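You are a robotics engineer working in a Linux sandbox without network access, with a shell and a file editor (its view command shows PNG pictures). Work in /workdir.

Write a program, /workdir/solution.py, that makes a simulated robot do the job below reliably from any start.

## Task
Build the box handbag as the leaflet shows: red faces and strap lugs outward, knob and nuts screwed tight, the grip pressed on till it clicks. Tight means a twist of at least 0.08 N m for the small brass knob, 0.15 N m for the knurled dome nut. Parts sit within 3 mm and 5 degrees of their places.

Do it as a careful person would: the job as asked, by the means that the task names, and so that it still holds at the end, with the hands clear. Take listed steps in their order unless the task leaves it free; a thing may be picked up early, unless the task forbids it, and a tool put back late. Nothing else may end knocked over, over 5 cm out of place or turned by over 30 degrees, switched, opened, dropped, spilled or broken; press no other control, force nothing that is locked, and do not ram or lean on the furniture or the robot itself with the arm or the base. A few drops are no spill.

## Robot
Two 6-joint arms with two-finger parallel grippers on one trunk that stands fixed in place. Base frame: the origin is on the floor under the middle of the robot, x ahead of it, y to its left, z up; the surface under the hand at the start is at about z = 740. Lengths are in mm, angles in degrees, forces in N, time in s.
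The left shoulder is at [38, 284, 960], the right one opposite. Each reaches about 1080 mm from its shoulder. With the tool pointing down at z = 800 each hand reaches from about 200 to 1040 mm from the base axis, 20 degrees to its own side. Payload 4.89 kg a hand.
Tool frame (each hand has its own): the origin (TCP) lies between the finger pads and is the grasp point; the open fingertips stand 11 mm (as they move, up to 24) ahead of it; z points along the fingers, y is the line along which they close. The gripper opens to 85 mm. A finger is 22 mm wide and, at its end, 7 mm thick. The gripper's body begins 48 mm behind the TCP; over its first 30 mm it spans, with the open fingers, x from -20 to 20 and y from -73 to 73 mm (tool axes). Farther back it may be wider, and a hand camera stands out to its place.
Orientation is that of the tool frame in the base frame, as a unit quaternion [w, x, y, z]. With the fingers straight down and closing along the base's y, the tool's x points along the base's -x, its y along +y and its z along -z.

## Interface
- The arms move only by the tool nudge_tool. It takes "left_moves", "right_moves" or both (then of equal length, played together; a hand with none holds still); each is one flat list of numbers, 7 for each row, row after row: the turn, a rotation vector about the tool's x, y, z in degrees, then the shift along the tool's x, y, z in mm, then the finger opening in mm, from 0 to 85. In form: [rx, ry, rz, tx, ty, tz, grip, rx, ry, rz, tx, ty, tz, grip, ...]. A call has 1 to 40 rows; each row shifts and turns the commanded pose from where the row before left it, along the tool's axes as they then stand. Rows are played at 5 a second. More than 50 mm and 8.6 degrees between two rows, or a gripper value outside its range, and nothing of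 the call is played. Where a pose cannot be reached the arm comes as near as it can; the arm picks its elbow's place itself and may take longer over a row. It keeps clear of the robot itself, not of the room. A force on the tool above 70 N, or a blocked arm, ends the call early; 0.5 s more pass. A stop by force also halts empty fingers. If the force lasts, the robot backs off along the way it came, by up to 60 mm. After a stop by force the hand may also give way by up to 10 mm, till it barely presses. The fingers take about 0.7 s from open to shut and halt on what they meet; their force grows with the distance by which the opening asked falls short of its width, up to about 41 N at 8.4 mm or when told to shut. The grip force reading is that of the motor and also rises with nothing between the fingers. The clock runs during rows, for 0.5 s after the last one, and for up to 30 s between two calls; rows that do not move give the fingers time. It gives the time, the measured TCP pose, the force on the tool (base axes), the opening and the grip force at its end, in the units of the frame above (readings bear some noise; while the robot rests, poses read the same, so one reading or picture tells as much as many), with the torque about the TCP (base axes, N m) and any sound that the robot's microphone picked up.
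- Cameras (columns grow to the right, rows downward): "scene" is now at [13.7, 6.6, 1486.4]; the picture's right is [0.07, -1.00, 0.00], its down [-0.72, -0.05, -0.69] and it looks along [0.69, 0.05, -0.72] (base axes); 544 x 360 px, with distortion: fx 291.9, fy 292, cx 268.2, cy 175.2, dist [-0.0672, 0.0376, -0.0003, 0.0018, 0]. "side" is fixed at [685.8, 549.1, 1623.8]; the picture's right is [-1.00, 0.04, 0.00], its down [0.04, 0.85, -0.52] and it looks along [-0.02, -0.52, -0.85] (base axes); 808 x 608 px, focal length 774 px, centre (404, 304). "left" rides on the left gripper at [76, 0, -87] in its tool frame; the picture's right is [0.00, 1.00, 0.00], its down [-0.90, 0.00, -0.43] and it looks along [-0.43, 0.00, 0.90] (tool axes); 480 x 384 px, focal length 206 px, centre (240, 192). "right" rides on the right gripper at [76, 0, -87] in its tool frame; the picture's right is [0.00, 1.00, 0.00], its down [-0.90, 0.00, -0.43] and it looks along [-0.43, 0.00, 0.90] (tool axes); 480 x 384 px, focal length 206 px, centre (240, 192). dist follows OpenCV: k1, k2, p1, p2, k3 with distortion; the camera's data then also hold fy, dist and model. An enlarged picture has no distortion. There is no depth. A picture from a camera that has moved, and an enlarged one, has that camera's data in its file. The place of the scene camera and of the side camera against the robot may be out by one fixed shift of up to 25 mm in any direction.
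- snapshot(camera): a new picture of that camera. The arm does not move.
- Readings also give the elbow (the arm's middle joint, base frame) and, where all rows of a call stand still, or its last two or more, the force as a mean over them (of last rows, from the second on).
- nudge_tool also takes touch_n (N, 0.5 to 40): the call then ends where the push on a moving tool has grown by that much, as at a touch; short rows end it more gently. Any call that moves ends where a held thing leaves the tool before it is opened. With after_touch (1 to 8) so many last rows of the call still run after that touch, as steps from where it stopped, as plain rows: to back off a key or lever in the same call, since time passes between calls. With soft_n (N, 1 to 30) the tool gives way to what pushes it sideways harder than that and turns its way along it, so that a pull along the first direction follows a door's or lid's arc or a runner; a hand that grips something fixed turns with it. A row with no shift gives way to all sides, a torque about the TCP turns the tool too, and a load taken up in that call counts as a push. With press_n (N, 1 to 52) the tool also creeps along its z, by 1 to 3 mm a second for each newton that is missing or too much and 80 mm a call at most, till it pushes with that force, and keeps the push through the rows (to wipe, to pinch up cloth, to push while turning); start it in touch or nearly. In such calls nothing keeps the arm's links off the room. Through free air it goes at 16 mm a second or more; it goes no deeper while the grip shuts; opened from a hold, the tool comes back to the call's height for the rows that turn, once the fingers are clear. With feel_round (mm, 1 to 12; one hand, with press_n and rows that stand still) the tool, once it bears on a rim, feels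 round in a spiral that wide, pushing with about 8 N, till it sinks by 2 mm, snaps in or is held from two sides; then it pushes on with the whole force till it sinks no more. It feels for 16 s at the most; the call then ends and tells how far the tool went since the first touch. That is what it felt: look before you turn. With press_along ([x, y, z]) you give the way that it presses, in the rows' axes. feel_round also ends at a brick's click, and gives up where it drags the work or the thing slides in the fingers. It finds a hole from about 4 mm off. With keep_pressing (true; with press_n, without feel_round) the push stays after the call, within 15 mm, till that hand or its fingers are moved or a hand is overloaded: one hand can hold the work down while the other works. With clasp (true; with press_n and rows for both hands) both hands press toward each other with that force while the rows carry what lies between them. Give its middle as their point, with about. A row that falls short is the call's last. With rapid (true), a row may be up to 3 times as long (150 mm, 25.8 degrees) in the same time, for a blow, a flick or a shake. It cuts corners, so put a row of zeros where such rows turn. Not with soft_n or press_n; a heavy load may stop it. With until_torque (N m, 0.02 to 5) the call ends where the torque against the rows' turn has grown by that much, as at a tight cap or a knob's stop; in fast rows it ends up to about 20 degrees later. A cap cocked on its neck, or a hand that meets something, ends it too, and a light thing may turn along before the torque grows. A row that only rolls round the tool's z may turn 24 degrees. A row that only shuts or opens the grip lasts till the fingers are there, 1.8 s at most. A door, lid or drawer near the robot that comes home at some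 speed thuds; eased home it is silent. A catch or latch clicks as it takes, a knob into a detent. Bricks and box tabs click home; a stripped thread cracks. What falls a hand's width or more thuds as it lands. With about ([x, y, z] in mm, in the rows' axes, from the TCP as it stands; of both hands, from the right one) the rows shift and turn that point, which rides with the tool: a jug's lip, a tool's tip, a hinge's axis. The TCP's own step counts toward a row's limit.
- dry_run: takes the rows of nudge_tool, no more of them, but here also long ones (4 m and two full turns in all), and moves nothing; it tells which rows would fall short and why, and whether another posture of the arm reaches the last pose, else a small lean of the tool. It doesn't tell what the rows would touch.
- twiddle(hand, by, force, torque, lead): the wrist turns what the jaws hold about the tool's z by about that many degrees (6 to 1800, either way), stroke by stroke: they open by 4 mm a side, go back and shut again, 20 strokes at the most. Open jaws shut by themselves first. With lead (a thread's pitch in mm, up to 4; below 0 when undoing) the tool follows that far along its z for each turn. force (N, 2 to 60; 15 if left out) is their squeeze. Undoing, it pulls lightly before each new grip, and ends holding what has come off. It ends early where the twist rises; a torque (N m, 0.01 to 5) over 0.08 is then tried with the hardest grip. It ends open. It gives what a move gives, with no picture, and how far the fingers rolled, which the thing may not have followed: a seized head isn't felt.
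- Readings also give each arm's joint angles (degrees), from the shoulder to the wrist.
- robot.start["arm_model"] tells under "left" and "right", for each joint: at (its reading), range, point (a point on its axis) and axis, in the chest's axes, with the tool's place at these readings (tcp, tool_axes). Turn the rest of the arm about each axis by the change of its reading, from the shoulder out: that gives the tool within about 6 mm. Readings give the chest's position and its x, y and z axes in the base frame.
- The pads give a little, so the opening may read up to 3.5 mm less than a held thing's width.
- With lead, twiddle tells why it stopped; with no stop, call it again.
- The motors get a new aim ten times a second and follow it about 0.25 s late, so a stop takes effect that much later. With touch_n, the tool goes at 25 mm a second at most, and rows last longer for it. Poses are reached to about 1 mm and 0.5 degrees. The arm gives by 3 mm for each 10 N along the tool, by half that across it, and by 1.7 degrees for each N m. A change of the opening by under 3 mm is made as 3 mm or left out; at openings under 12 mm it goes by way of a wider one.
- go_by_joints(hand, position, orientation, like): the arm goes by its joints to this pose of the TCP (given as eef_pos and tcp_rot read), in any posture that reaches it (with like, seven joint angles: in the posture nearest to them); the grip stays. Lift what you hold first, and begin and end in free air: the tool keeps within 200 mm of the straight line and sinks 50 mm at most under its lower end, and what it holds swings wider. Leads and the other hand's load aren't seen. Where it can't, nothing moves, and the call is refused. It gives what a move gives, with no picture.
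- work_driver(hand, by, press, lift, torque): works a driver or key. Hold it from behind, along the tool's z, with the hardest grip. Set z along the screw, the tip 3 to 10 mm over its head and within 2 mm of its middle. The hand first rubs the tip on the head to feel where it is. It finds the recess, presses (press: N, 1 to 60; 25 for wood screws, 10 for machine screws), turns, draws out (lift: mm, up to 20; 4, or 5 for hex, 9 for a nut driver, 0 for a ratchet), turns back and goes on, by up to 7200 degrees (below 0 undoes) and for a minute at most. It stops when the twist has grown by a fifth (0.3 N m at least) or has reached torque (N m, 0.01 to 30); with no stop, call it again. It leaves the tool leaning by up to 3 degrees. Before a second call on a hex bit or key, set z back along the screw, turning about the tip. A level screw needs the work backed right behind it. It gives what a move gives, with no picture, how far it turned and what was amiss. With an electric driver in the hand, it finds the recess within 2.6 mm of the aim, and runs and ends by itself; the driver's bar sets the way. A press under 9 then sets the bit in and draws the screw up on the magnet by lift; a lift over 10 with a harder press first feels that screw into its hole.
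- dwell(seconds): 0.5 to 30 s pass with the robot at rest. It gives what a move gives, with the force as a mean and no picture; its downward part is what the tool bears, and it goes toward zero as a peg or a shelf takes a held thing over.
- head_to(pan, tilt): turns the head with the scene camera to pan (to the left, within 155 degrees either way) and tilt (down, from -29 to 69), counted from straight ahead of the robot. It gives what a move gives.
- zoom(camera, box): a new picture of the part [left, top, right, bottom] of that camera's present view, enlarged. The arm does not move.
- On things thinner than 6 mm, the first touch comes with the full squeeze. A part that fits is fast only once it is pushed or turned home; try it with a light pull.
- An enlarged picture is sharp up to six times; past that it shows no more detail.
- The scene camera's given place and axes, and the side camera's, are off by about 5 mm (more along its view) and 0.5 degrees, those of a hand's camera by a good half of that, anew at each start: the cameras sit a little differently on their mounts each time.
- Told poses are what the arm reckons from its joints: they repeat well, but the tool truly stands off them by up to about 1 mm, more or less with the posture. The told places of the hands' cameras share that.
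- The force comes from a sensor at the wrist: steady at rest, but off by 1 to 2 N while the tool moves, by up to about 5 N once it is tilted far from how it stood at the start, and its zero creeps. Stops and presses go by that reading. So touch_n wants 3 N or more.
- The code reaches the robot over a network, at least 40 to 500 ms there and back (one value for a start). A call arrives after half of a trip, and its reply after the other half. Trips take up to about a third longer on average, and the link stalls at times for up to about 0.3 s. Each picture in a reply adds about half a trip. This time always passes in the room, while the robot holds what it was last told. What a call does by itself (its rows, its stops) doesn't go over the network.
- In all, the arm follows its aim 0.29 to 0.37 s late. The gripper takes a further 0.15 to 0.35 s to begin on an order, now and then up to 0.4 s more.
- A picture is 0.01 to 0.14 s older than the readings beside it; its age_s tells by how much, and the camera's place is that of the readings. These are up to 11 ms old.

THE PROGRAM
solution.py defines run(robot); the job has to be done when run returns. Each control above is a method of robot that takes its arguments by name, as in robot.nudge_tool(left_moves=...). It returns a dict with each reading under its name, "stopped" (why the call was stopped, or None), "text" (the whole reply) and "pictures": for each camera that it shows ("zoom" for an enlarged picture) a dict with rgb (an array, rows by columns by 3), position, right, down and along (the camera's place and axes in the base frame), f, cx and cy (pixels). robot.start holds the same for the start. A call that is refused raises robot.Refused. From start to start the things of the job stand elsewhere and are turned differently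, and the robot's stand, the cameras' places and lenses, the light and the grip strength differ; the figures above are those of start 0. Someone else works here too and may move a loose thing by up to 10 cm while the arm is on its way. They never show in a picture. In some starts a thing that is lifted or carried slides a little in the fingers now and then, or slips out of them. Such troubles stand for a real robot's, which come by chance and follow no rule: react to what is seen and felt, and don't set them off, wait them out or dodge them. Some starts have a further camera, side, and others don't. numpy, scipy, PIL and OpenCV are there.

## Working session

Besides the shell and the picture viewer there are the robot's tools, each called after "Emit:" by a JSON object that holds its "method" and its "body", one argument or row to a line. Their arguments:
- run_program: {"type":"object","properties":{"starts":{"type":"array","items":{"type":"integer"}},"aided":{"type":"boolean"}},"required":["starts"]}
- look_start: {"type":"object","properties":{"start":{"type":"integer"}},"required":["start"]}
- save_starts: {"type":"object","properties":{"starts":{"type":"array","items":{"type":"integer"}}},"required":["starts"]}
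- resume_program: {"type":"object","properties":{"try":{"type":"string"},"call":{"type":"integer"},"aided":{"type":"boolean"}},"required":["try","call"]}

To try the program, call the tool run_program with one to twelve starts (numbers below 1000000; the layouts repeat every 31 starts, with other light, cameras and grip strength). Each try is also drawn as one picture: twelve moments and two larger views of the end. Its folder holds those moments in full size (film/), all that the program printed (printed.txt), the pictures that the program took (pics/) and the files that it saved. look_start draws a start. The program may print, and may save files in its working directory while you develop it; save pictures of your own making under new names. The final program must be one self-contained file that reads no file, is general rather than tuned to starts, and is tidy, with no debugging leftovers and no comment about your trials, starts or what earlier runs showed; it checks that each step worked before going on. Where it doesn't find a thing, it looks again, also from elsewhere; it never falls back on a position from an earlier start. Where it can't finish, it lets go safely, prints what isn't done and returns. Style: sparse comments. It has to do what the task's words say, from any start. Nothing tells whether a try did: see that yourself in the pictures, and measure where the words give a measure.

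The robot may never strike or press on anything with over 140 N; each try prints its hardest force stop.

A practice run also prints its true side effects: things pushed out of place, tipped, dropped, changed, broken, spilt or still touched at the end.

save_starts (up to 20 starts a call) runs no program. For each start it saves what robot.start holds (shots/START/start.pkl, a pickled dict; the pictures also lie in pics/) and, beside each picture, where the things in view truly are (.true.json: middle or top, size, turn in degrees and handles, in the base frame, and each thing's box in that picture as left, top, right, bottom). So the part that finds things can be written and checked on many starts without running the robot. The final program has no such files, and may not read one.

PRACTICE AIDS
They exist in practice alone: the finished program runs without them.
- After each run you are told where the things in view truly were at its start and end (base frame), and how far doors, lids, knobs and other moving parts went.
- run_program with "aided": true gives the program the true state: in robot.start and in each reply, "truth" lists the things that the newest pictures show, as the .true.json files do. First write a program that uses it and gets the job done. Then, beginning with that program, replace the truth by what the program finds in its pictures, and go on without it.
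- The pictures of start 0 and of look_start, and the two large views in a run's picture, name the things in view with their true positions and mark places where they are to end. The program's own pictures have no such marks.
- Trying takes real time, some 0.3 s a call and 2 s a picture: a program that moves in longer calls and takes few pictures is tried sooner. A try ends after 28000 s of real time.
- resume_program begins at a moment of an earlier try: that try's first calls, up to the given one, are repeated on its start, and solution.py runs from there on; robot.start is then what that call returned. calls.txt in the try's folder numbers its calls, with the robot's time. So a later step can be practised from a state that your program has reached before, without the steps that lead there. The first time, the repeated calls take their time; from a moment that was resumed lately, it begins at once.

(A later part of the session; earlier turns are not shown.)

```bash
cd /workdir; cat dev/src/60_planning.py
```

```text
# ---------------------------------------------------------------- planning

def spots(xs, y, z):
    return [(x, y, z) for x in xs]


def all_round(width, *heights):
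    return [(frame(turn=(0, 0, a))[:3, 0], width, [(0, 0, z) for z in heights], (3.5, -1)) for a in range(0, 180, 15)]


def panel_pinches(height, z, depth):
    return [(Y, 4, spots((0, 20, -20), 0, z), (depth,)),
            (Z, height, spots((40, -40, 60, -60, 15, -15), 0, height / 2), (0.8,))]


# Where the fingers can close on a part: along which line, its width there, spots for the pads (best first),
# and how far the fingertips may reach past such a spot.
PINCHES = {
    'end': [(X, 20, [(0, 0, 66), (0, 10, 66), (0, -10, 66), (0, 0, 16)], (10, 4)),
            (Y, 58, [(0, 0, 66), (0, 0, 41), (0, 0, 16)], (7, 1))],
    'divider': panel_pinches(68, 56, 10),
    'badge': panel_pinches(76, 70, 7),
    'pocket': panel_pinches(76, 70, 7),
    'rim': [(Y, 58, spots((0, 20, -20, 45, -45, 70, -70), 0, 4), (6, 2.5, -1)),
            (Z, 8, spots((40, -40), 22, 4) + spots((40, -40), -22, 4), (6,))],
    'top': [(Y, 46, spots((0, 20, -20, 45, -45), 0, 8), (5, 1.5, -1)), (Z, 11, spots((40, -40), 0, 5.5), (0,))],
    'lug': [(Y, 22, spots((3, 12), 0, 2), (3.5, 0.8, -2)), (X, 38.7, [(10.65, 0, 2)], (3.5, 0.8, -2))],
    'handle': [(Y, 7.8, spots((0, 12, -12, 22, -22), 0, 56.3), (12,)), (Z, 7.8, spots((22, -22), 0, 56.3), (6, 2.7))],
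    'grip': [(Y, 18, spots((0, 12, -12), 0, 8), (6, 0)), (X, 56, [(0, 0, 8)], (6, 0, -2))],
    'collar': all_round(17.5, 5.1, 2.5),
    'knob': all_round(17.6, 6, 3.5),
    'nut': all_round(20.6, 5.5, 3),
}


class Grasp:
    """A tool pose in a part's frame. An upright one comes straight from the part's top, near its middle."""

    def __init__(self, closing, width, spot, toward, depth, cost):
        self.width, self.cost, self.toward = width, cost, toward
        self.upright = toward[2] < -0.999 and abs(spot[0]) <= 20
        self.pose = self.approach = np.eye(4)
        origin = spot + (depth - fingertip(width)) * toward
        self.pose[:3] = np.array([np.cross(closing, toward), closing, toward, origin]).T

    def askew(self, turn):
        """The same grasp with the hand coming turned; the part falls in line as the fingers shut."""
        other, pads = copy.copy(self), frame((0, 0, fingertip(self.width) - 5))
        other.approach = self.pose @ pads @ frame(turn=turn) @ inv(pads)
        other.upright, other.cost = False, self.cost + np.linalg.norm(turn) / 2
        return other

    def fits(self, shape, opening):
        """Whether the hand gets round the part, and then the pads meet it and the rest does not."""
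        hands = (gripper(self.pose, max(self.width - 4, 0)), gripper(self.pose, self.width + 4),
                 gripper(self.approach, opening))
        shut, ajar, coming = [clearance([hand], [Body('', np.eye(4), shape)]) for hand in hands]
        return shut < -1.2 and ajar > 0 and coming > 1.5 * (self.approach is not self.pose)

    def lowest(self, pose):
        """Height of the lowest corner of the fingertips, with the hand at a pose."""
        half = self.width / 2
        return apply(pose, box((-11, 11), (-half - 7.5, half + 7.5), (fingertip(self.width),)))[:, 2].min()

    def upside(self, kind):
        """The side that comes to lie upward when the part is put down with the hand as upright as can be."""
        return resting_side(kind, -self.toward * (1, 1, 1.01 if self.toward[2] < 0 else 0.99))


def resting_side(kind, up):
    """The nearest to a direction in a part that can point upward with the part at rest."""
    if kind in ROUND and abs(up[2]) < np.hypot(*up[:2]):
        return unit(up * (1, 1, 0))
    axis = np.abs(up).argmax()
    return np.eye(3)[axis] * np.sign(up[axis])


@lru_cache(None)
def grasps_of(kind):
    found = []
    for k, (closing, width, places, depths) in enumerate(PINCHES[kind]):
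        first = Y if abs(closing[2]) > 0.5 else Z
        for turn in range(0, 360, 15):
            toward = frame(turn=closing * turn)[:3, :3] @ first
            found += [Grasp(sign * closing, width, np.array(spot), toward, depth,
                            2 * i + 3 * j + 6 * k * (kind not in ROUND))
                      for i, spot in enumerate(places) for j, depth in enumerate(depths) for sign in (1, -1)]
    return found


def odd_grasps(kind, count=6000):
    """Random grasps for a part that lies awkwardly: the usual ones and any between opposite faces, taken askew."""
    shape, random = shape_of(kind), np.random.default_rng()
    apart = shape.face[:, None] - shape.face
    width = (apart * shape.normal[:, None]).sum(axis=2)
    opposite = (shape.normal @ shape.normal.T < -0.98) & ((apart ** 2).sum(axis=2) < width ** 2 + 9)
    opposite &= (width > 3) & (width < 77)
    found = list(random.choice(grasps_of(kind), count))
    for i, j in random.choice(np.argwhere(opposite), count):
        spot, toward = (shape.face[i] + shape.face[j]) / 2, unit(np.cross(shape.normal[i], random.normal(size=3)))
        depth, lever = random.uniform(2.5, 9), np.linalg.norm(spot - shape.middle)
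        found.append(Grasp(shape.normal[i], width[i, j], spot, toward, depth, 9 - depth + lever / 6))
    return [grasp.askew(random.uniform(-1, 1, 3) * (24, 7, 12) * random.random() ** 0.5) for grasp in found]


def backed(pose, distance):
    return pose @ frame((0, 0, -distance))


def room(arm, pose, opening, obstacles, seed=None, load=()):
    """How much room the arm and its load have at a pose; far below zero where it cannot get there."""
    joints = arm.solve(pose, seed)
    if joints is None:
        return -99.0
    least = clearance([gripper(pose, opening), *load], obstacles)
    links = arm.links(joints)
    return min([least] + [body.distance(links, 100) - 54 for body in obstacles])


def finger_room(pose, width, obstacles):
    """Room for the fingers to come round something and shut, and the opening that gives it."""
    ground = [b for b in obstacles if b.kind in ('table', 'board')]
    others = [b for b in obstacles if b not in ground]
    best = -99.0, width
    shut = min(5 * clearance([gripper(pose, width)], ground), clearance([gripper(pose, width)], others))
    for opening in np.minimum(width + np.array((16, 9, 6)), 85) if shut > 1 else ():
        least = min(shut, 5 * clearance([gripper(pose, opening)], ground),
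                    clearance([gripper(backed(pose, d), opening) for d in (0, 25, 60)], others))
        if least > best[0] + 1:
            best = least, opening
        if least > 4.5:
            break
    return best


def reaches(arm, tool, obstacles):
    """Whether the arm gets to a tool pose, and back and up from it, with its links clear."""
    postures = (arm.solve(pose) for pose in (tool, backed(tool, 65), raised(tool, 40)))
    return all(j is not None and all(b.distance(arm.links(j), 100) > 60 for b in obstacles) for j in postures)


def route(arm, goal, obstacles):
    """Waypoints to a goal, raised as little as gives room all the way."""
    opening, heights = max(arm.opening, arm.asked), (40, 80, 130, 190, 260)

    def room_at(T):
        return room(arm, T, opening, obstacles, arm.joints, [arm.load.at(T @ arm.hold)] if arm.load else [])

    def free(a, b, need):
        return all(room_at(T) > need for T in arm.between(a, b, 25, 15))

    def lifts(T):
        need, found = min(room_at(T) - 1, 10), []
        for foot in [T] + [backed(T, d) for d in (40, 80) if T[2, 2] > -0.98 and free(T, backed(T, d), need)]:
            chain = [T, foot] if foot is not T else [T]
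            found.append(chain)
            for height in heights:
                if not free(chain[-1], raised(foot, height), need):
                    break
                chain = chain + [raised(foot, height)]
                found.append(chain[:2 if foot is not T else 1] + chain[-1:])
        return [chain for chain in found if room_at(chain[-1]) > 10]

    if free(arm.pose, goal, 10):
        return [goal]
    pairs = sorted(itertools.product(lifts(arm.pose), lifts(goal)), key=lambda p: p[0][-1][2, 3] + p[1][-1][2, 3])
    for inward in (0, 120):
        for out, back in pairs:
            between = arm.between(out[-1], back[-1], 25, 15)
            way = [out[-1]] + [frame((-inward, 0, 0)) @ between[len(between) // 2]] * bool(inward) + [back[-1]]
            if all(free(a, b, 10) for a, b in zip(way, way[1:])):
                return out[1:-1] + way + back[-2::-1]
    raise Trouble(f'no free way for the {arm.name} hand')


class Seat:
    """A part's place in the bag's frame.

    `entry` is the height over it at which the part may first touch; `guide` is the kind of part that it fits to."""

    def __init__(self, kind, at, yaw, entry, guide='tips'):
        self.kind, self.entry, self.guide = kind, entry, guide
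        turns = range(0, 360, 15) if kind in ROUND else (0, 180) if kind in REVERSIBLE else (0,)
        self.poses = [frame(at, (0, 0, yaw + turn)) for turn in turns]
        self.pose, self.body, self.fast, self.tries = self.poses[0], None, kind not in FASTENED, 0


def leaflet_steps():
    def pair(kind, z):
        return [Seat(kind, (ROD_X, 0, z), 0, ROD_TOP - z), Seat(kind, (-ROD_X, 0, z), 180, ROD_TOP - z)]

    return [*pair('end', 16), Seat('divider', (0, 0, 21), 0, 77, 'end'),
            Seat('badge', (0, 21, 21), 0, 77, 'end'), Seat('pocket', (0, -21, 21), 180, 77, 'end'),
            Seat('rim', (0, 0, 98), 0, ROD_TOP - 98), Seat('top', (0, 0, 101), 0, 5, 'rim'),
            Seat('knob', (0, 0, 112), 0, 7, 'top'), *pair('lug', 106), *pair('collar', 110),
            Seat('handle', (0, 0, 120), 0, ROD_TOP - 120), *pair('nut', 124),
            Seat('grip', (0, 0, 169), 0, 11, 'handle')]


class Bench:
    """What stands where, and what the arms can do among it."""

    def __init__(self, arms):
        self.arms, self.seats, self.loose = arms, leaflet_steps(), []
        self.walls = self.table = self.board = self.base = self.leaflet = None
        self.failed, self.refuted = [], []

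    def set_board(self, pose):
        self.walls, self.table, self.board, self.base = [Body(k, pose) for k in ('walls', 'table', 'board', 'base')]

    @property
    def bag(self):
        return [self.base] + [seat.body for seat in self.seats if seat.body]

    @property
    def next_seat(self):
        return next((seat for seat in self.seats if not seat.body), None)

    def things(self, *but):
        bodies = [self.walls, self.table, self.board, self.leaflet, *self.bag, *self.loose]
        return [b for b in bodies if b and b not in but]

    def missing(self):
        """The kinds of the parts whose places are not known, the largest first."""
        kinds = [seat.kind for seat in self.seats if not seat.body]
        for part in self.loose:
            kinds.remove(part.kind)
        return sorted(kinds, key=lambda kind: -shape_of(kind).radius)

    def other(self, arm):
        return self.arms[arm is self.arms[0]]

    def takes(self, part, wanted, things, grasps=None):
        """Ways (arm, grasp, opening) to take a part by a wanted grasp: the best first, the tight ones last."""
        ways, tight = [], []
        for grasp in filter(wanted, grasps or grasps_of(part.kind)):
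            tool = part.pose @ grasp.approach
            if tool[2, 2] < (-0.5 if grasps else -0.64) and grasp.lowest(tool) > TABLE_Z + 0.9:
                ways.append((grasp.cost + angle(tool[:3, 2], -Z) / 10 + 20 * abs(tool[2, 1]), grasp, tool))
        for _, grasp, tool in sorted(ways, key=lambda way: way[0]):
            space, opening = finger_room(tool, grasp.width, things)
            if space > 1 and grasp.fits(part.shape, opening):
                for arm in sorted(self.arms, key=lambda arm: -arm.side * part.middle[1]):
                    failures = sum(by is arm and np.less(gap(T, tool), (25, 20)).all() for by, T in self.failed)
                    if failures < 2 and reaches(arm, tool, things):
                        if space > 4.5:
                            yield arm, grasp, opening
                        else:
                            tight.append((-space, arm, grasp, opening))
        yield from (way[1:] for way in sorted(tight, key=lambda way: round(way[0])))

    def seat_for(self, arm, grasp, part, seat):
        """The way round in which the arm can best bring a part to its seat by this grasp, if it can."""
        best, bag = (np.inf, None), self.bag
        around = self.things(part, *bag)
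        for pose in seat.poses if grasp.upright else ():
            tool = self.base.pose @ pose @ grasp.pose
            across = np.degrees(np.arctan2(*(pose @ grasp.pose)[:2, 1])) % 180
            if seat.kind in ('collar', 'nut') and min(across, 180 - across) > 1:
                continue
            joints = [arm.solve(T) for T in (tool, raised(tool, seat.entry + 25))]
            if any(j is None for j in joints):
                continue
            roll = abs(joints[0][5])
            if roll >= best[0] or seat.kind in SCREWED and roll > 110:
                continue
            if (clearance([gripper(tool, grasp.width + 6)], bag) > 0.5
                    and min(room(arm, raised(tool, h), grasp.width + 8, around) for h in (0, 40)) > 5):
                best = roll, pose
        return best[1]

    def free_places(self, part, up, arm):
        """Poses on the board or beside it, with that side of the part up and room round it; the handiest first."""
        if part.kind in PANELS and up[2] > 0.5:
            places = [self.board.pose @ frame((RACK_X, y, 0), (0, 0, yaw)) for y in RACK_YS for yaw in (0, 180)]
            yield from (T for T in places if clearance([part.at(T)], [b for b in self.loose if b is not part]) > 12)
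            return
        lying = tipped(np.eye(4), up, Z, (0, 0, 0)) @ frame(-part.shape.middle)
        lying = raised(lying, -apply(lying, part.shape.corners)[:, 2].min())
        around = [Body('fittings', self.board.pose), self.leaflet] + [b for b in self.loose if b is not part]
        grid = [self.board.pose @ frame((x, y, -BOARD_THICKNESS * (abs(x) > 380)))
                for x in range(-510, 511, 30) for y in range(-80, 171, 30)]
        grid.sort(key=lambda T: np.linalg.norm(T[:3, 3] - part.middle) + 0.5 * abs(T[1, 3] - 100 * arm.side)
                  + 2 * max(T[0, 3], 650))
        for margin, place in itertools.product((29, 12), grid):
            for yaw in range(0, 360, 45):
                body = part.at(place @ frame(turn=(0, 0, yaw)) @ lying)
                x, y, z = apply(inv(self.board.pose), body.corners).T
                level = (np.abs(x) < 360 if z.min() > -1 else np.abs(x) > 400).all() and (np.abs(y - 45) < 140).all()
                if level and clearance([body], around) > margin and clearance([body], self.bag, 80) > 45 + margin:
                    yield body.pose

    def place_for(self, arm, grasp, part, up, good=lambda: True, tries=12):
        """Where the arm can put the part down with that side up, and `good` holds once it lies there."""
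        things, origin = self.things(part), part.pose
        for pose in itertools.islice(self.free_places(part, up, arm), 240):
            drop = max(0, part.at(pose).corners[:, 2].min() + 1.3 - grasp.lowest(pose @ grasp.pose))
            if drop > (12 if grasp.approach is not grasp.pose else 8 if part.kind in ROUND else 4.5) or not tries:
                break
            tool = raised(pose, drop) @ grasp.pose
            if finger_room(tool, grasp.width, things)[0] > 4.5 and reaches(arm, tool, things):
                part.pose, tries = pose, tries - 1
                fine, part.pose = good(), origin
                if fine:
                    return pose
        return None

    def way_in(self, part, seat, things):
        """A way (arm, grasp, opening, seat pose) to take a part and set it straight in."""
        for arm, grasp, opening in itertools.islice(self.takes(part, lambda grasp: grasp.upright, things), 40):
            if (pose := self.seat_for(arm, grasp, part, seat)) is not None:
                return arm, grasp, opening, pose
        return None

    def way_on(self, part, seat):
        """A way (arm, grasp, opening) to take a part that stands on its seat, the fingers closing across the bag."""
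        part.pose = squared(part)
        seat.pose = min(seat.poses, key=lambda pose: gap(self.base.pose @ pose, part.pose)[1])
        across = unit(self.base.pose[:3, 1] @ part.pose[:3, :3] * (1, 1, 0)) if part.kind in ROUND else Y
        ways = self.takes(part, lambda g: g.upright and abs(g.pose[:3, 1] @ across) > 0.99, self.things(part))
        for arm, grasp, opening in ways:
            if abs(arm.solve(part.pose @ grasp.pose)[5]) < 110:
                return arm, grasp, opening
        raise Trouble(f'found no way to take the {seat.kind} on its seat')

    def pushes(self, part):
        """Ways (arm, tool pose, shift) to push a part on the table with the shut fingers to where it can be taken."""
        if part.corners[:, 2].min() > TABLE_Z + 35:
            return
        things, random = self.things(part), np.random.default_rng()
        points, normals = apply(part.pose, part.shape.face), part.shape.normal @ part.pose[:3, :3].T
        least = min(clearance([part], things), 0) - 1.5
        for length, heading in itertools.product((45, 90, 135), random.permutation(24) * 15):
            ahead = frame(turn=(0, 0, heading))[:3, :3] @ self.board.pose[:3, 0]
            moved = [part.at(frame(d * ahead) @ part.pose) for d in range(15, length + 1, 15)]
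            rear = points[normals @ ahead < -0.5]
            if not (len(rear) and clearance(moved, things) > least and moved[-1].middle[0] < 850
                    and any(self.takes(moved[-1], None, things))):
                continue
            for point, lean in zip(random.choice(rear, 150), np.linspace(0, 40, 150)):
                tip = point - 18 * ahead - 3 * Z
                tool = backed(pointing(tip, random.uniform(0, 360), (*random.uniform(-lean, lean, 2), 0)), fingertip(0))
                coming = [gripper(backed(tool, d), 0) for d in (0, 25, 60)]
                pushing = [gripper(frame(d * ahead) @ tool, 0) for d in range(0, length + 11, 5)]
                if (clearance(coming, things + [part]) > 1.5 and clearance(pushing, things) > 1.5
                        and clearance(coming + pushing, self.bag) > 4):
                    yield from ((arm, tool, (length + 10) * ahead) for arm in self.arms
                                if all(reaches(arm, frame(d * ahead) @ tool, things) for d in (0, length + 10)))

    def meeting(self, giver, given, taken, part):
        """A pose of the part in the air at which the other arm can take it over."""
        taker, things = self.other(giver), self.things(part)
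        down, across = unit(given.toward + taken.toward), unit(given.toward - taken.toward)
        turn, wanted = np.eye(4), np.array([-Z, -giver.side * Y, np.cross(Z, giver.side * Y)])
        turn[:3, :3] = wanted.T @ [down, across, np.cross(down, across)]
        for z, yaw in itertools.product((130, 210), (0, 25, -25, 50, -50)):
            at = apply(self.board.pose, (0, 130, z))
            pose = frame(at, (0, 0, yaw)) @ turn @ frame(-part.shape.middle)
            first, second = pose @ given.pose, pose @ taken.pose
            if min(room(giver, T, 85, things, load=[part.at(pose)]) for T in (first, backed(first, 60))) > 15:
                links = [Body('link', frame(point)) for point in giver.links(giver.solve(first))]
                if min(room(taker, T, taken.width + 16, things + links) for T in (second, backed(second, 65))) > 15:
                    return pose
        return None
```

```bash
cd /workdir; sed -n 1,350p dev/src/70_job.py
```

```text
# ---------------------------------------------------------------- the job

# Places (from the bag's middle, y toward the arm's side) and turns from which a hand looks over the table.
STATIONS = [[(-130, 190, 300, 0), (-10, 280, 300, -75), (-100, 330, 300, 60)],
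            [(70, 60, 290, 0), (-170, 40, 260, 150), (60, 330, 260, -30)],
            [(-30, 120, 280, -90), (-20, 380, 260, 120), (-150, 200, 240, -120)]]


def refit(trial, views, others, axes):
    return fit([trial], views, others, reaches=(2.5, 1.5, 0.8, 0.4, 0.3), spread=(3, 1, 3, 0.5, 5, 1), axes=axes)


def next_offset(offsets, clues):
    """The likeliest of these offsets for an opening.

    A clue tells whether it lies within a reach of one of them, and with what doubt."""
    chance = 1 / (1 + (offsets ** 2).sum(axis=1) / 0.9 ** 2) ** 2
    for offset, reach, within, doubt in clues:
        near = np.exp(-(np.linalg.norm(offsets - offset, axis=1) / (1.15 * reach)) ** 4)
        chance *= doubt + (1 - doubt) * (near if within else 1 - near)
    return offsets[chance.argmax()]


class Job(Bench):
    def __init__(self, robot):
        super().__init__([Arm(robot, 'left'), Arm(robot, 'right')])
        self.robot, self.head = robot, Head(robot)

    # ------------------------------------------------------------ getting about

    def carry(self, arm, goal):
        arm.go(*route(arm, goal, self.things(arm.load) + self.other(arm).bulk()), step=25 if arm.load else 40)

    def park(self, arm):
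        goal = pointing((380, arm.side * 410, 1100))
        if gap(arm.pose, goal)[0] > 20:
            self.carry(arm, goal)

    def park_both(self):
        for arm in self.arms:
            self.park(arm)

    def travel(self, arm, goal, opening):
        """Brings an empty hand to a pose, its fingers set to an opening where there is room for that."""
        self.park(self.other(arm))
        if opening > arm.asked and room(arm, arm.pose, opening, self.things()) < 8:
            self.park(arm)
        arm.asked = float(opening)
        self.carry(arm, goal)

    # ------------------------------------------------------------ looking

    def find_bag(self):
        """Finds the board and the bag's base on it, and learns how the cameras sit on their mounts."""
        for turn in (None, (0, 48), (25, 48), (-25, 48)):
            self.park_both()
            if turn:
                self.head.turn(*turn)
            view = self.head.zoom([0, 0, *self.head.lens['size']], self.bulk())
            if not (guesses := find_board(view)):
                continue
            self.set_board(guesses[0])
            views = [view for arm in self.arms for view in self.overview(arm)]
            options = dict(search=40, reaches=(10, 6, 4, 3), spread=(30, 30, 0, 0, 0, 3))
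            boards = [Body('board', pose) for pose in guesses]
            agree = [fit([board], views, **options) for board in boards]
            if max(agree) > 0.3:
                self.set_board(boards[np.argmax(agree)].pose)
                self.set_board(rigid(sum(self.calibrate(arm, views) for arm in self.arms[::-1]) / 2))
                self.park_both()
                self.calibrate_head()
                return views
        raise Trouble('the board with the base was not found')

    def calibrate(self, arm, views):
        """Looks at a rod from many sides, to learn how the hand's camera sits on its mount and where the bag stands."""
        views, rod = [v for v in views if v.camera == arm.name], apply(self.base.pose, (arm.side * ROD_X, 0, 0))
        for yaw, lean in ((-90, (0, 0, 0)), (0, (0, -25, 0)), (0, (0, 12, 0)), (60, (25 * arm.side, 0, 0)),
                          (90, (0, 0, 0)), (150, (0, 0, 0))):
            pose = pointing(rod + 60 * Z, arm.side * yaw, lean) @ frame((-35, 0, -135))
            if room(arm, pose, 85, self.things()) > 12:
                self.travel(arm, pose, 85)
                views += [arm.look(rod + box((-40, 40), (-40, 40), (0, ROD_TOP)), 5),
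                          arm.look(apply(self.base.pose, box((-130, 130), (-60, 60), (0,))), 5)]
        marks = [Body(kind, self.base.pose) for kind in ('board', 'base', 'tips')]
        options = dict(spread=(20, 20, 0, 0, 0, 3), cameras={arm.name: (4, 4, 4, 0.4, 0.4, 0.4)})
        fit(marks[:2], views, search=12, reaches=(2.5, 1.5, 1), **options)
        marks[2].pose = marks[0].pose
        fit(marks, views, search=3, reaches=(1, 0.6, 0.4, 0.3), pads=True, **options)
        arm.fix = views[0].fix
        return marks[0].pose

    def calibrate_head(self):
        views = [self.head.look(apply(self.base.pose, box(xs, (-120, 210), (0, ROD_TOP))), 5, self.bulk())
                 for xs in ((-380, -100), (-140, 140), (100, 380))]
        marks = [Body(kind, self.base.pose) for kind in ('board', 'base', 'tips')]
        options = dict(spread=(0,) * 6, cameras={'scene': (15, 15, 15, 0.5, 0.5, 0.5)})
        fit(marks[:2], views, search=30, reaches=(8, 5, 3, 2, 1.2), **options)
        fit(marks, views, reaches=(2, 1.2, 0.7, 0.5), **options)
        self.head.fix = views[0].fix

    def bulk(self):
        return [body for arm in self.arms for body in arm.bulk()]

    def overview(self, arm, stations=STATIONS[0]):
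        """Pictures of the arm's side of the table."""
        views = []
        for x, y, z, yaw in stations:
            pose = pointing(self.base.pose[:3, 3] + (x, arm.side * y, z), arm.side * yaw)
            if room(arm, pose, 85, self.things()) > 12:
                self.travel(arm, pose, 85)
                views += arm.sweep()
        return views

    def head_views(self):
        """Pictures of the table from the head."""
        self.park_both()
        return [self.head.look(apply(self.base.pose, box((x, x + 330), (y, y + 240), (0, 60))), 10, self.bulk())
                for x in (-495, -165, 165) for y in (-230, 10)]

    def from_afar(self, points, margin, marks):
        """A picture from the head, with its camera's place trimmed to the marks in it."""
        view = self.head.look(points, margin, self.bulk())
        fit([b.at(b.pose) for b in marks], [view], self.loose, search=3, reaches=(1.5, 1, 0.6), spread=(0,) * 6,
            cameras={'scene': (2, 2, 0, 0, 0, 0)})
        return view

    def survey(self, views=()):
        """Checks where the loose parts lie and looks for the missing ones, from more sides while they are wanted."""
        views, self.loose = list(views), [part for part in self.loose if not part.lost]
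        wanted = [self.next_seat.kind] if self.leaflet else self.missing()
        for k, (stations, least) in enumerate(zip(STATIONS, (0.88, 0.8, FOUND))):
            if k or not views:
                views += [view for arm in self.arms for view in self.overview(arm, stations)]
            if not k:
                views += self.head_views()
            finder = Finder(views, [b for b in (self.table, self.board, self.leaflet, *self.bag) if b], self.refuted)
            if not self.leaflet:
                self.leaflet = finder.leaflet(self.board.pose)
                finder.add(self.leaflet)
            self.take_stock(finder, least)
            if not set(wanted) & set(self.missing()):
                break
        for part in self.loose:
            part.pose = squared(part)

    def take_stock(self, finder, least):
        seen = [part.at(part.pose) for part in self.loose]
        scores = [finder.judge(part, [b for b in self.loose if b is not old]) for part, old in zip(seen, self.loose)]
        self.loose = [part if score > FOUND else old for part, old, score in zip(seen, self.loose, scores)
                      if score > FOUND or finder.hidden(old)]
        for part in self.loose:
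            finder.add(part)
        if panels := [kind for kind in self.missing() if kind in PANELS]:
            for part in finder.racked(panels, self.board.pose):
                self.loose.append(part)
                finder.add(part)
        seat, failed = self.next_seat, []
        while kinds := [kind for kind in self.missing() if failed.count(kind) < 2]:
            alike = {k for group in (PANELS, SCREWED) if kinds[0] in group for k in group if k in self.missing()}
            hints = [raised(self.place_of(seat), h) for h in np.linspace(0, seat.entry, 4) if seat.kind == kinds[0]]
            if part := finder.find([kinds[0], *alike - {kinds[0]}], hints, least):
                self.loose.append(part)
                finder.add(part)
            else:
                failed.append(kinds[0])

    def inspect(self, arm, part, tool, opening):
        """Measures a part from two places, the last one right behind the tool pose; True unless it lay otherwise."""
        views = []
        aside = [tool @ frame((x, y, -110)) for x, y in ((-80, 50), (-80, -50), (0, 80), (0, -80), (-80, 0))]
        aside = [T for T in aside if room(arm, T, opening, self.things()) > 12][:1]
        for pose in aside + [backed(tool, 65)]:
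            self.travel(arm, pose, opening)
            views.append(arm.look(part.corners, 12))
        if part.kind in PANELS:
            views.append(self.from_afar(part.corners, 40, [self.board]))
        kinds = [k for k in SCREWED if k != part.kind and any(s.kind == k and not s.body for s in self.seats)]
        options = look_alikes(part, [part.kind] + kinds * (part.kind in SCREWED))
        options = options[:1] if part.kind in PANELS + ('top',) else options
        scores = [settle(option, views, self.things(part), 8) + 0.08 * (option is options[0]) for option in options]
        before, best = part.at(part.pose), options[np.argmax(scores)]
        still = fit([best], [views[len(aside)]], self.things(part), reaches=(1,), spread=(0,) * 6)
        if max(scores) < 0.58 or still < 0.35:
            part.lost = True
            self.refuted.append(part)
            raise Trouble(f'the {part.kind} is not where it was')
        part.pose = best.pose = squared(best)
        if best.kind != part.kind:
            self.mistaken(part, best)
            return False
        return np.linalg.norm(part.middle - before.middle) < 8 and gap(part.pose, before.pose)[1] < 10

    def mistaken(self, part, right):
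        """Gives a part its right kind; if that makes one too many, the one least lately checked gets the other kind."""
        self.loose.remove(part)
        if right.kind not in self.missing():
            twin = next(b for b in self.loose if b.kind == right.kind)
            self.loose[self.loose.index(twin)] = look_alikes(twin, [part.kind])[0]
        self.loose.append(right)

    def measure_hold(self, arm, afar=None):
        """Measures how the load sits in the fingers; with a view from afar, also whether it has slid."""
        part = arm.load
        close = arm.look(np.vstack([part.corners, part.corners - 8 * Z]), 5)
        part.pose = arm.pose @ arm.hold
        sideways = (1, 0, 0.5 * (part.kind in ('end', 'rim')), 0, 1 * (part.kind not in ROUND))
        options = dict(others=self.bag, reaches=(1.5, 1, 0.6, 0.4, 0.3), axes=arm.pose)
        if afar:
            agree = fit([part], [close, afar], spread=(2, *sideways), **options)
            unslid = part.at(part.pose)
            slides = (0, 3, 6, 9, 13) if part.shape.radius > 25 else ()
            for slide, pitch in itertools.product(slides, (0, -4, 4, -9, 9)):
                trial = part.at(raised(arm.pose @ frame(turn=(0, pitch, 0)) @ arm.hold, -slide))
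                score = refit(trial, [close, afar], self.bag, arm.pose)
                if score > agree + 0.04 and (unslid.corners - trial.corners)[:, 2].max() > 3:
                    agree, part.pose = score, trial.pose
        agree = fit([part], [close], spread=(0 if afar else 2, *sideways), **options)
        arm.hold = inv(arm.pose) @ part.pose
        return agree

    # ------------------------------------------------------------ taking and putting down

    def close_on(self, arm, part, grasp):
        tool, opening = part.pose @ grasp.approach, arm.asked
        arm.go(backed(tool, 30))
        arrived = arm.move(tool, step=5, touch_n=5) or gap(arm.pose, tool)[0] < 3
        if arrived:
            arm.fingers(grasp.width - 10)
        if not arrived or abs(arm.opening - grasp.width + 0.7) > 2.5:
            arm.fingers(opening)
            arm.go(backed(arm.pose, 50), step=15)
            raise Trouble(f'the fingers missed the {part.kind}')
        arm.load, arm.grasp, hold = part, grasp, inv(arm.pose) @ part.pose
        hold = frame((0, -apply(inv(arm.pose), tool[:3, 3])[1], 0)) @ hold
        arm.hold = tipped(hold, hold[:3, :3] @ grasp.pose[:3, 1], Y, (0, 0, fingertip(grasp.width) - 5))

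    def take(self, arm, part, grasp, opening, lift=30):
        self.failed.append((arm, part.pose @ grasp.approach))
        if not self.inspect(arm, part, part.pose @ grasp.approach, opening):
            raise Rethink
        self.close_on(arm, part, grasp)
        self.failed.pop()
        self.measure_hold(arm)
        arm.go(raised(arm.pose, lift), step=12)

    def let_go(self, arm, gap=8):
        arm.load = None
        arm.fingers(arm.grasp.width + gap)

    def put_down(self, arm, pose):
        part, tool = arm.load, pose @ inv(arm.hold)
        self.carry(arm, raised(tool, 35))
        arm.move(raised(tool, -3), step=2.5, rest=0, touch_n=4)
        arm.move(raised(arm.pose, 0.6))
        self.let_go(arm, 9)
        part.pose = pose
        arm.go(backed(arm.pose, 60), step=15)

    def push(self, arm, tool, shift):
        self.failed = []
        self.travel(arm, backed(tool, 65), 0)
        arm.go(backed(tool, 30))
        if arm.move(tool, step=5, touch_n=5):
            arm.move(frame(shift) @ tool, step=4, touch_n=8)
        arm.go(backed(arm.pose, 65), step=15)

    def hand_over(self, giver, grasp, pose):
        taker, part = self.other(giver), giver.load
        self.carry(giver, pose @ inv(giver.hold))
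        taker.asked = min(grasp.width + 16, 85.0)
        self.carry(taker, backed(part.pose @ grasp.pose, 65))
        views = [arm.look(part.corners, 12) for arm in self.arms]
        for view in views:
            view.hands = [arm.hand() for arm in self.arms]
        fit([part], views, search=6)
        self.close_on(taker, part, grasp)
        self.let_go(giver, 12)
        giver.go(backed(giver.pose, 60), step=15)
        self.park(giver)
        self.measure_hold(taker)

    # ------------------------------------------------------------ setting in

    def place_of(self, seat):
        """Where a part has to go, as the parts that guide it now stand."""
        guides = [s for s in self.seats if s.kind == seat.guide]
        places = [s.body.pose @ inv(s.pose) @ seat.pose for s in guides] or [self.base.pose @ seat.pose]
        if len(places) == 1:
            return places[0]
        ends = [apply(s.body.pose @ inv(s.pose), (s.pose[0, 3] * 80 / ROD_X, *seat.pose[1:3, 3])) for s in guides]
        along = ends[0] - ends[1]
        yaw = np.degrees(np.arctan2(along[1], along[0]))
        return frame(np.mean(ends, axis=0), (0, 0, yaw)) @ frame(turn=turn_of(seat.pose))

    def shift_of(self, guides, views, turn=0, others=()):
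        """How the bag has moved in the play of its jig, as these parts of it appear; not at all if they hardly show."""
        best, others = (0.4, np.eye(4)), [b for b in (*self.bag, *others) if b not in guides]
        for shift, search in [((0, 0), 3), ((0, 0), 0)] + [(shift, 0) for shift in circle(1.5, n=6)]:
            marks = [b.at(frame((*shift, 0)) @ b.pose) for b in guides]
            agree = fit(marks, views, others, search, (1.2, 0.7, 0.4, 0.3), (2, 2, 0, 0, 0, turn))
            motion = marks[0].pose @ inv(guides[0].pose)
            agree -= 0.006 * sum(gap(motion @ self.base.pose, body.pose)[0] ** 2 for body in (self.base, self.board))
            best = max(best, (agree, motion), key=lambda option: option[0])
        return best[1]

    def sight(self, arm, seat):
        """By how much the bag appears shifted to this arm, in its present posture."""
        pose, eye, length = self.place_of(seat), (arm.pose @ arm.mount)[:3, 3], arm.load.shape.size[0]
        reach = 0 if length < 60 else ROD_X if seat.guide == 'tips' else length / 2
        spot = min(apply(pose, [(x, 0, seat.entry) for x in (-reach, reach)]), key=lambda p: np.linalg.norm(p - eye))
        view = arm.look(spot + box((-15, 15), (-15, 15), (-25, 0)), 12)
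        view.hands.append(arm.load)
        guides = [b for b in self.bag if b.kind == seat.guide] or [Body('tips', self.base.pose), self.base]
        return self.shift_of(guides, [view])

    def aim_at(self, arm, seat):
        """Brings the load beside its seat and looks at both; returns where the seat appears to this arm."""
        part = arm.load
        aside = (-45, 0, 0) if part.shape.size[0] < 60 and seat.kind != 'grip' else (0, 45, 0)
        over = raised(self.place_of(seat), seat.entry + 22) @ inv(arm.hold)
        free = (T for T in (over @ frame(aside), over @ frame((0, -45, 0)))
                if room(arm, T, arm.opening, self.things(part), load=[part.at(T @ arm.hold)]) > 11)
        self.carry(arm, next(free, over))
        shift = self.sight(arm, seat)
        marks = [b.at(shift @ b.pose) for b in [Body('tips', self.base.pose), *self.bag]]
        self.measure_hold(arm, self.from_afar(np.vstack([part.corners, self.base.corners]), 10, marks))
        return shift @ self.place_of(seat)

    def lower(self, arm, pose, seat):
        """Lowers the load toward a pose till something bears it; returns how high it then stands over that pose.

        A panel goes into its slots one corner first. Long parts go more gently, as they turn in the fingers."""
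        tool = pose @ inv(arm.hold)
        step, force = (1.1, 3.5) if arm.load.shape.size[0] > 100 else (1.8, 6)
        if seat.kind in PANELS and arm.pose[2, 3] - tool[2, 3] > seat.entry:
            from_corner = frame((-82, 0, 0)) @ inv(arm.hold)
            tilted = [raised(pose, seat.entry + h) @ frame((82 + x, 0, 0), (0, pitch, 0)) @ from_corner
                      for x, h, pitch in ((-1.4, 3, 3), (-1.4, -4.5, 3), (0.8, -4.5, 3), (0.8, -5, 0))]
            arm.move(tilted[0], step=5)
            if not arm.move(*tilted[1:], step=step, turn=0.4, rest=0, touch_n=force):
                return seat.entry
        gentle = seat.entry - 15 * (seat.kind not in PANELS)
        for floor, step, force in ((seat.entry + 3, 5, 6), (gentle, step, force), (6, 5, 7), (-3, 2, 6)):
            goal = raised(tool, max(floor, -3))
            if goal[2, 3] < arm.pose[2, 3] - 1 and not arm.move(goal, step=step, rest=0, touch_n=force):
                break
        return arm.pose[2, 3] - tool[2, 3]
```

```bash
cd /workdir; sed -n 350,700p dev/src/70_job.py
```

```text
        return arm.pose[2, 3] - tool[2, 3]

    def set_in(self, arm, seat):
        """Lowers the load into its seat, lifting it and trying a little aside where it catches."""
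        home = {'end': 3.5, 'top': 3.4, 'knob': 5.6, 'nut': 7.6, 'grip': 5}.get(seat.kind, 7)
        steps, clues = np.arange(-20, 21) * 0.15, []
        grid = list(itertools.product([0] if seat.kind == 'grip' else steps, steps))
        offsets = np.array(grid) @ self.base.pose[:2, :2].T
        for _ in range(5):
            pose, offset = self.aim_at(arm, seat), next_offset(offsets, clues)
            arm.go(frame((*offset, seat.entry + 14)) @ pose @ inv(arm.hold), step=15)
            for _ in range(3 if arm.load.shape.size[0] > 100 else 6):
                left = self.lower(arm, frame((*offset, 0)) @ pose, seat)
                sunk = self.twist(arm, -56, 3) if seat.kind in SCREWED else 0
                if left - sunk < home or sunk > 0.4 and left < seat.entry + 1.5:
                    return
                depth, tried = seat.entry - left, offset if seat.kind in PANELS else (arm.load.pose - pose)[:2, 3]
                swung = seat.kind == 'rim' and depth > 15
                if depth > 4 and not swung:
                    clues += [(tried, 1.3, True, 0.2), (tried, 0.5, False, 0.07)]
                else:
                    clues.append((tried, 1.3, False, 0.07))
                if swung:
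                    break
                offset, clear = next_offset(offsets, clues), left + (max(depth, 0) + 4 if depth < 15 else 3)
                arm.move(raised(arm.pose, clear - left), frame((*offset, clear)) @ pose @ inv(arm.hold), step=3)
            arm.go(raised(arm.pose, max(seat.entry + 24 - (arm.load.pose - pose)[2, 3], 5)), step=8)
            clues = [(*clue[:3], 0.4) for clue in clues]
        raise Trouble(f'the {seat.kind} did not go in')

    def twist(self, arm, turn, force):
        """Turns the load about its own axis while pressing it down; returns how far it sank."""
        axis, start = frame(arm.hold[:3, 3]), arm.pose[2, 3]
        arm.play([axis @ frame(turn=(0, 0, 8 * np.sign(turn))) @ inv(axis)] * (abs(turn) // 8), press_n=force)
        return start - arm.pose[2, 3]

    def back_off(self, arm):
        """Turns the load back on its thread by two short strokes."""
        part, tool = arm.load, arm.pose
        self.twist(arm, -56, 3)
        self.let_go(arm)
        arm.roll_to(tool)
        arm.load = part
        arm.fingers(arm.grasp.width - 10)
        self.twist(arm, -56, 3)

    def screw(self, arm, seat):
        """Starts the load on its thread, then turns it till the twist says twice that it is tight.

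        A nut is turned in short strokes, which keep the knuckles off the handle."""
        torque, pitch, stroke = (0.12, 0.8, 360) if seat.kind == 'knob' else (0.22, 1.0, 110)
        arm.load, width, stops = None, arm.grasp.width, 0
        self.twist(arm, 112, 4)
        upright = self.place_of(seat) @ arm.grasp.pose
        upright[:3, 3] = (*(arm.pose @ arm.hold)[:2, 3], self.place_of(seat)[2, 3] + 3.5 + fingertip(width))
        self.let_go(arm)
        for _ in range(4400 // stroke):
            arm.roll_to(upright @ frame(turn=(0, 0, -55)))
            arm.read(self.robot.twiddle(hand=arm.name, by=stroke, force=15, torque=torque, lead=pitch))
            arm.aim, stops = arm.pose, (stops + 1) * ('torque asked' in arm.said)
            if stops == 2 or 'on nothing' in arm.said or arm.opening < width - 2:
                break
        seat.fast = stops == 2
        arm.roll_to(upright)

    def snap(self, arm, seat):
        """Presses the load on, ever harder, till it clicks; with the fingertips from above if the pads slide on it."""
        def press(forces):
            start = arm.pose[2, 3]
            for force in forces:
                if not seat.fast and start - arm.pose[2, 3] < 6:
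                    arm.play([np.eye(4)] * 6, press_n=force)
                    seat.fast = 'snap' in arm.said or 'click' in arm.said

        arm.load = None
        press((15, 21, 26, 31, 36))
        if not seat.fast:
            self.let_go(arm)
            arm.go(raised(arm.pose, 35), step=10)
            arm.fingers(0)
            arm.move(raised(arm.pose, -30), step=2, rest=0, touch_n=5)
            press((25, 35, 45, 52))
            arm.go(raised(arm.pose, 10), step=5)

    def fasten(self, arm, seat):
        """Screws or presses the load home if it needs that, lets it go and checks it."""
        part = arm.load
        try:
            if seat.kind in SCREWED:
                self.screw(arm, seat)
            elif seat.kind == 'grip':
                self.snap(arm, seat)
        finally:
            self.let_go(arm)
        part.pose = self.place_of(seat)
        arm.go(raised(arm.pose, 60), step=15)
        self.verify(arm, seat, part)

    def mount(self, arm, seat, pose):
        seat.pose = pose
        self.set_in(arm, seat)
        self.fasten(arm, seat)

    def verify(self, arm, seat, part):
        """Looks whether a part sits, and where the bag now stands: the base has play in its jig, parts on the rods."""
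        top = max(body.corners[:, 2].max() for body in self.bag + [part])
        centre = self.base.pose[:3, 3] * (1, 1, 0) + (0, 0, top + 60)
        poses = [pointing(centre, yaw) @ frame((x, 0, 0)) for x in (-40, 0, 30) for yaw in (0, 180)]
        free = (T for T in poses if room(arm, T, arm.opening, self.things()) > 12)
        self.travel(arm, next(free, arm.pose), arm.asked)
        views = [arm.look(apply(self.base.pose, box((x - 30, x + 30), (-30, 30), (80, ROD_TOP))), 5)
                 for x in (-ROD_X, ROD_X)]
        views.append(arm.look(part.corners, 8))
        guides = [b for b in self.bag + [part] if b.kind in ('handle', 'nut')]
        guides = guides if len(guides) > 2 else [self.base, Body('tips', self.base.pose)]
        motion = self.shift_of(guides, views, 1, [part])
        for body in self.bag + [part]:
            body.pose = rigid(motion @ body.pose)
        afar = self.from_afar(np.vstack([part.corners, self.base.corners]), 10, self.bag)
        if not self.seated(seat, part, views + [afar]):
            raise Trouble(f'the {part.kind} does not sit in its place')
        for body in [part] + [s.body for s in self.seats if s.kind == 'end' and s.body and not self.seats[5].body]:
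            fit([body], views, self.things(), reaches=(1.2, 0.7, 0.4, 0.3), spread=(1, 1, 0, 0, 0, 2))
        for lug in [s for s in self.seats if s.kind == 'lug' and s.body and abs(self.swing(s, views)[0]) > 2.2]:
            self.straighten(lug)

    def swing(self, seat, views):
        """By how much a lug has swung round on its rod, and by how much the rod appears shifted."""
        place = self.place_of(seat)
        trials = [seat.body.at(place @ frame(turn=(0, 0, yaw))) for yaw in (0, -10, 10, -22, 22, -36, 36)]
        options = dict(others=self.things(seat.body), reaches=(2.5, 1.5, 0.8, 0.5, 0.3), spread=(0.5, 0.5, 0, 0, 2, 8))
        scores = [fit([b], views, axes=b.pose, **options) - 0.05 * (b is not trials[0]) for b in trials]
        pose = trials[np.argmax(scores)].pose
        return turn_of(inv(place) @ pose)[2], np.clip(pose[:3, 3] - place[:3, 3], -1.5, 1.5)

    def straighten(self, seat):
        """Turns a lug back into line by pinching its outer end."""
        tool = self.place_of(seat) @ Grasp(-Y, 22, np.array((24, 0, 2)), -Z, 5, 0).pose
        arm = max(self.arms, key=lambda arm: (reaches(arm, tool, self.things()), arm.side * seat.pose[0, 3]))
        nut = next(s for s in self.seats if s.kind == 'nut' and s.pose[0, 3] == seat.pose[0, 3])
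        for _ in range(5):
            self.travel(arm, backed(tool, 65), 56)
            turn, shift = self.swing(seat, [arm.look(seat.body.corners, 12)])
            if abs(turn) < (3.6 if nut.body else 1.8):
                return
            if not nut.body:
                arm.go(backed(frame(shift) @ tool, 40))
                if arm.move(frame(shift) @ tool, step=5, touch_n=5):
                    arm.fingers(12)
                    arm.fingers(34)
                arm.go(backed(arm.pose, 65), step=15)
            elif nut.tries < 8:
                self.slacken(nut)
        raise Trouble('a lug stands askew')

    def slacken(self, seat):
        """Loosens a nut, which is then again to be fastened."""
        part, seat.body, seat.fast = seat.body, None, False
        self.loose.append(part)
        arm, grasp, opening = self.way_on(part, seat)
        self.take(arm, part, grasp, opening, 0)
        try:
            self.back_off(arm)
        finally:
            self.let_go(arm)
        arm.go(raised(arm.pose, 60), step=15)

    def seated(self, seat, part, views):
        """Counts a part as built in if the views show it in its seat, or leave that open and it was felt to be fast."""
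        trials = [part.at(raised(self.place_of(seat), h)) for h in (0, 4, 8)]
        scores = [fit([b], views, self.things(part), reaches=(2, 1.2, 0.7, 0.5), spread=(2, 2, 2, 2, 2, 2))
                  for b in trials]
        best, felt = trials[np.argmax(scores + np.array([0.08, 0, 0]))], part.kind in FASTENED
        if seat.fast and (self.sits(best, seat, 2.8 + felt, 6 + 6 * felt) if max(scores) > 0.4 + 0.2 * felt else felt):
            self.count_in(part, seat)
        return bool(seat.body)

    def sits(self, part, seat, height, turn):
        """Whether a part stands over its seat, no higher and no more turned than that."""
        offset = inv(self.place_of(seat) @ inv(seat.pose)) @ part.pose
        middle = apply(offset, part.shape.middle) - apply(seat.pose, part.shape.middle)
        turned = angle(offset[:3, 2], Z) if part.kind in ROUND else min(gap(offset, pose)[1] for pose in seat.poses)
        aside = 6.5 if part.kind in FASTENED else 3.5
        return np.hypot(*middle[:2]) < aside and -4 < middle[2] < height and turned < turn + 7 * (part.kind == 'lug')

    def count_in(self, part, seat):
        self.loose.remove(part)
        seat.body, part.pose, self.failed = part, self.place_of(seat), []

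    # ------------------------------------------------------------ what to do next

    def onward(self, arm, grasp, part, seat):
        """The step that sets a held part in, or puts it down ready for that."""
        if (pose := self.seat_for(arm, grasp, part, seat)) is not None:
            return partial(self.mount, arm, seat, pose)
        if grasp.toward[2] < -0.7 and part.kind not in PANELS:
            pose = self.place_for(arm, grasp, part, Z, lambda: self.way_in(part, seat, self.things(part)))
            return None if pose is None else partial(self.put_down, arm, pose)
        return None

    def passes(self, arm, grasp, part, seat):
        """Steps by which the other arm takes a held part over and goes on with it."""
        holding = [gripper(backed(grasp.pose, d), min(grasp.width + 12, 85)) for d in (0, 40)]
        choice = [g for g in grasps_of(part.kind) if (g.upright or g.toward[2] < -0.7 and part.kind not in PANELS)
                  and 60 < angle(g.toward, grasp.toward) < 136]
        choice.sort(key=lambda g: g.cost + 10 * (not g.upright) + abs(angle(g.toward, grasp.toward) - 90) / 10)
        for taken in choice:
            if (clearance([gripper(backed(taken.pose, d), min(taken.width + 16, 85)) for d in (0, 40)], holding) > 9
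                    and (pose := self.meeting(arm, grasp, taken, part)) is not None
                    and (step := self.onward(self.other(arm), taken, part, seat))):
                return [partial(self.hand_over, arm, taken, pose), step]
        return None

    def plan(self, part, seat, things, detours=2):
        """Steps that bring a part into its seat, or at least nearer to lying ready for that."""
        def ways(wanted, count):
            for arm, grasp, opening in itertools.islice(self.takes(part, wanted, things), count):
                yield arm, grasp, partial(self.take, arm, part, grasp, opening)

        if way := self.way_in(part, seat, things):
            arm, grasp, opening, pose = way
            return [partial(self.take, arm, part, grasp, opening), partial(self.mount, arm, seat, pose)]
        for arm, grasp, take in ways(lambda g: g.toward[2] < -0.7 and part.kind not in PANELS, 40):
            if step := self.onward(arm, grasp, part, seat):
                return [take, step]
        for arm, grasp, take in ways(lambda g: part.shape.radius > 70, 16):
            if steps := self.passes(arm, grasp, part, seat):
                return [take, *steps]
        from_side, from_below = (lambda g: abs(g.toward[2]) < 0.72), (lambda g: g.toward[2] > 0.72)
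        for depth, wanted in itertools.product(range(detours), (from_side, from_below)):
            for arm, grasp, take in ways(wanted, 2 * detours):
                ahead = partial(self.plan, part, seat, self.things(part), depth)
                if (pose := self.place_for(arm, grasp, part, grasp.upside(part.kind), ahead, 3 - depth)) is not None:
                    return [take, partial(self.put_down, arm, pose)]
        return None

    def clear_way(self, part, seat):
        """Steps that move a neighbour aside which keeps the hands from a part."""
        near = [b for b in self.loose if b is not part and b.kind not in PANELS and clearance([part], [b], 90) < 90]
        for body in sorted(near, key=lambda b: clearance([part], [b], 90)):
            if self.plan(part, seat, self.things(part, body)) and not self.burdens(body):
                for arm, grasp, opening in itertools.islice(self.takes(body, None, self.things(body)), 20):
                    if (pose := self.place_for(arm, grasp, body, grasp.upside(body.kind))) is not None:
                        return [partial(self.take, arm, body, grasp, opening), partial(self.put_down, arm, pose)]
        return None

    def rescue(self, part):
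        """Steps that bring a part out into the open by whatever grasp there is, or else by pushing."""
        sides = (resting_side(part.kind, part.pose[2, :3]), part.pose[2, :3])
        ways = self.takes(part, None, self.things(part), odd_grasps(part.kind))
        for arm, grasp, opening in itertools.islice(ways, 30):
            for up in (sides[0], grasp.upside(part.kind), sides[1]):
                if (pose := self.place_for(arm, grasp, part, up)) is not None:
                    return [partial(self.take, arm, part, grasp, opening), partial(self.put_down, arm, pose)]
        return self.shove(part)

    def shove(self, part):
        return next(([partial(self.push, *way), self.survey] for way in self.pushes(part)), None)

    def eludes(self, part):
        """Whether several tries to take a part have failed although it was there."""
        absences = sum(part.near(body.middle) for body in self.refuted if body.kind == part.kind)
        return sum(part.near(tool[:3, 3]) for _, tool in self.failed) - absences > 2

    def burdens(self, part):
        """Loose parts that lie on this one."""
        lifted = [part.at(raised(part.pose, h)) for h in (5, 10, 20)]
        return [b for b in self.loose if b is not part
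                and clearance(lifted, [b]) < min(-1.5, clearance([part], [b]) - 0.5)]

    def refasten(self, part, seat):
        """Steps for a part that has caught on its seat: lifting it would lift the bag."""
        arm, grasp, opening = self.way_on(part, seat)
        back = [partial(self.back_off, arm)] * (seat.kind in SCREWED)
        return [partial(self.take, arm, part, grasp, opening, 0), *back, partial(self.fasten, arm, seat)]

    def advance(self, seat):
        """Does the next thing toward filling a seat."""
        parts = sorted((p for p in self.loose if p.kind == seat.kind),
                       key=lambda p: gap(p.pose, self.place_of(seat))[0])
        if not parts:
            raise Trouble(f'the {seat.kind} was not found')
        if seat.fast and self.sits(parts[0], seat, *((3, 12) if seat.kind in FASTENED else (2, 5))):
            return self.count_in(parts[0], seat)
        plans = itertools.chain((self.shove(p) for p in parts if self.eludes(p)),
                                (self.plan(p, seat, self.things(p)) for p in parts if not self.burdens(p)),
                                (self.clear_way(p, seat) for p in parts),
                                (self.rescue(b) for p in parts for b in [*self.burdens(p), p]))
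        if seat.kind in FASTENED and self.sits(parts[0], seat, seat.entry + 2, 20):
            plans = [self.refasten(parts[0], seat)]
        steps = next(filter(None, plans), None)
        if not steps:
            raise Trouble(f'found no way to take the {seat.kind}')
        for step in steps:
            step()

    def free_hands(self):
        """Puts down what the hands hold."""
        for arm in filter(lambda arm: arm.load, self.arms):
            part = arm.load
            pose = self.place_for(arm, arm.grasp, part, arm.grasp.upside(part.kind))
            try:
                if pose is not None:
                    self.put_down(arm, pose)
            except Trouble as trouble:
                print(trouble)
            if arm.load:
                arm.move(raised(arm.pose, TABLE_Z - part.corners[:, 2].min()), step=4, touch_n=5)
                self.let_go(arm)
                arm.move(backed(arm.pose, 60), step=15)

    def build(self):
        self.survey(self.find_bag())
        lost = False
        while seat := self.next_seat:
            seat.tries += 1
            if seat.tries > 25:
                raise Trouble(f'gave up on the {seat.kind}')
            try:
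                if lost:
                    self.free_hands()
                    self.survey()
                lost = False
                self.advance(seat)
            except Rethink:
                pass
            except (Trouble, self.robot.Refused) as trouble:
                print(trouble)
                lost = True


def run(robot):
    job = Job(robot)
    for task in (job.build, job.free_hands, job.park_both):
        try:
            task()
        except (Trouble, robot.Refused) as trouble:
            print(trouble)
    undone = [seat.kind for seat in job.seats if not seat.body]
    print('Not done: ' + ', '.join(undone) if undone else 'The handbag is built.')
```

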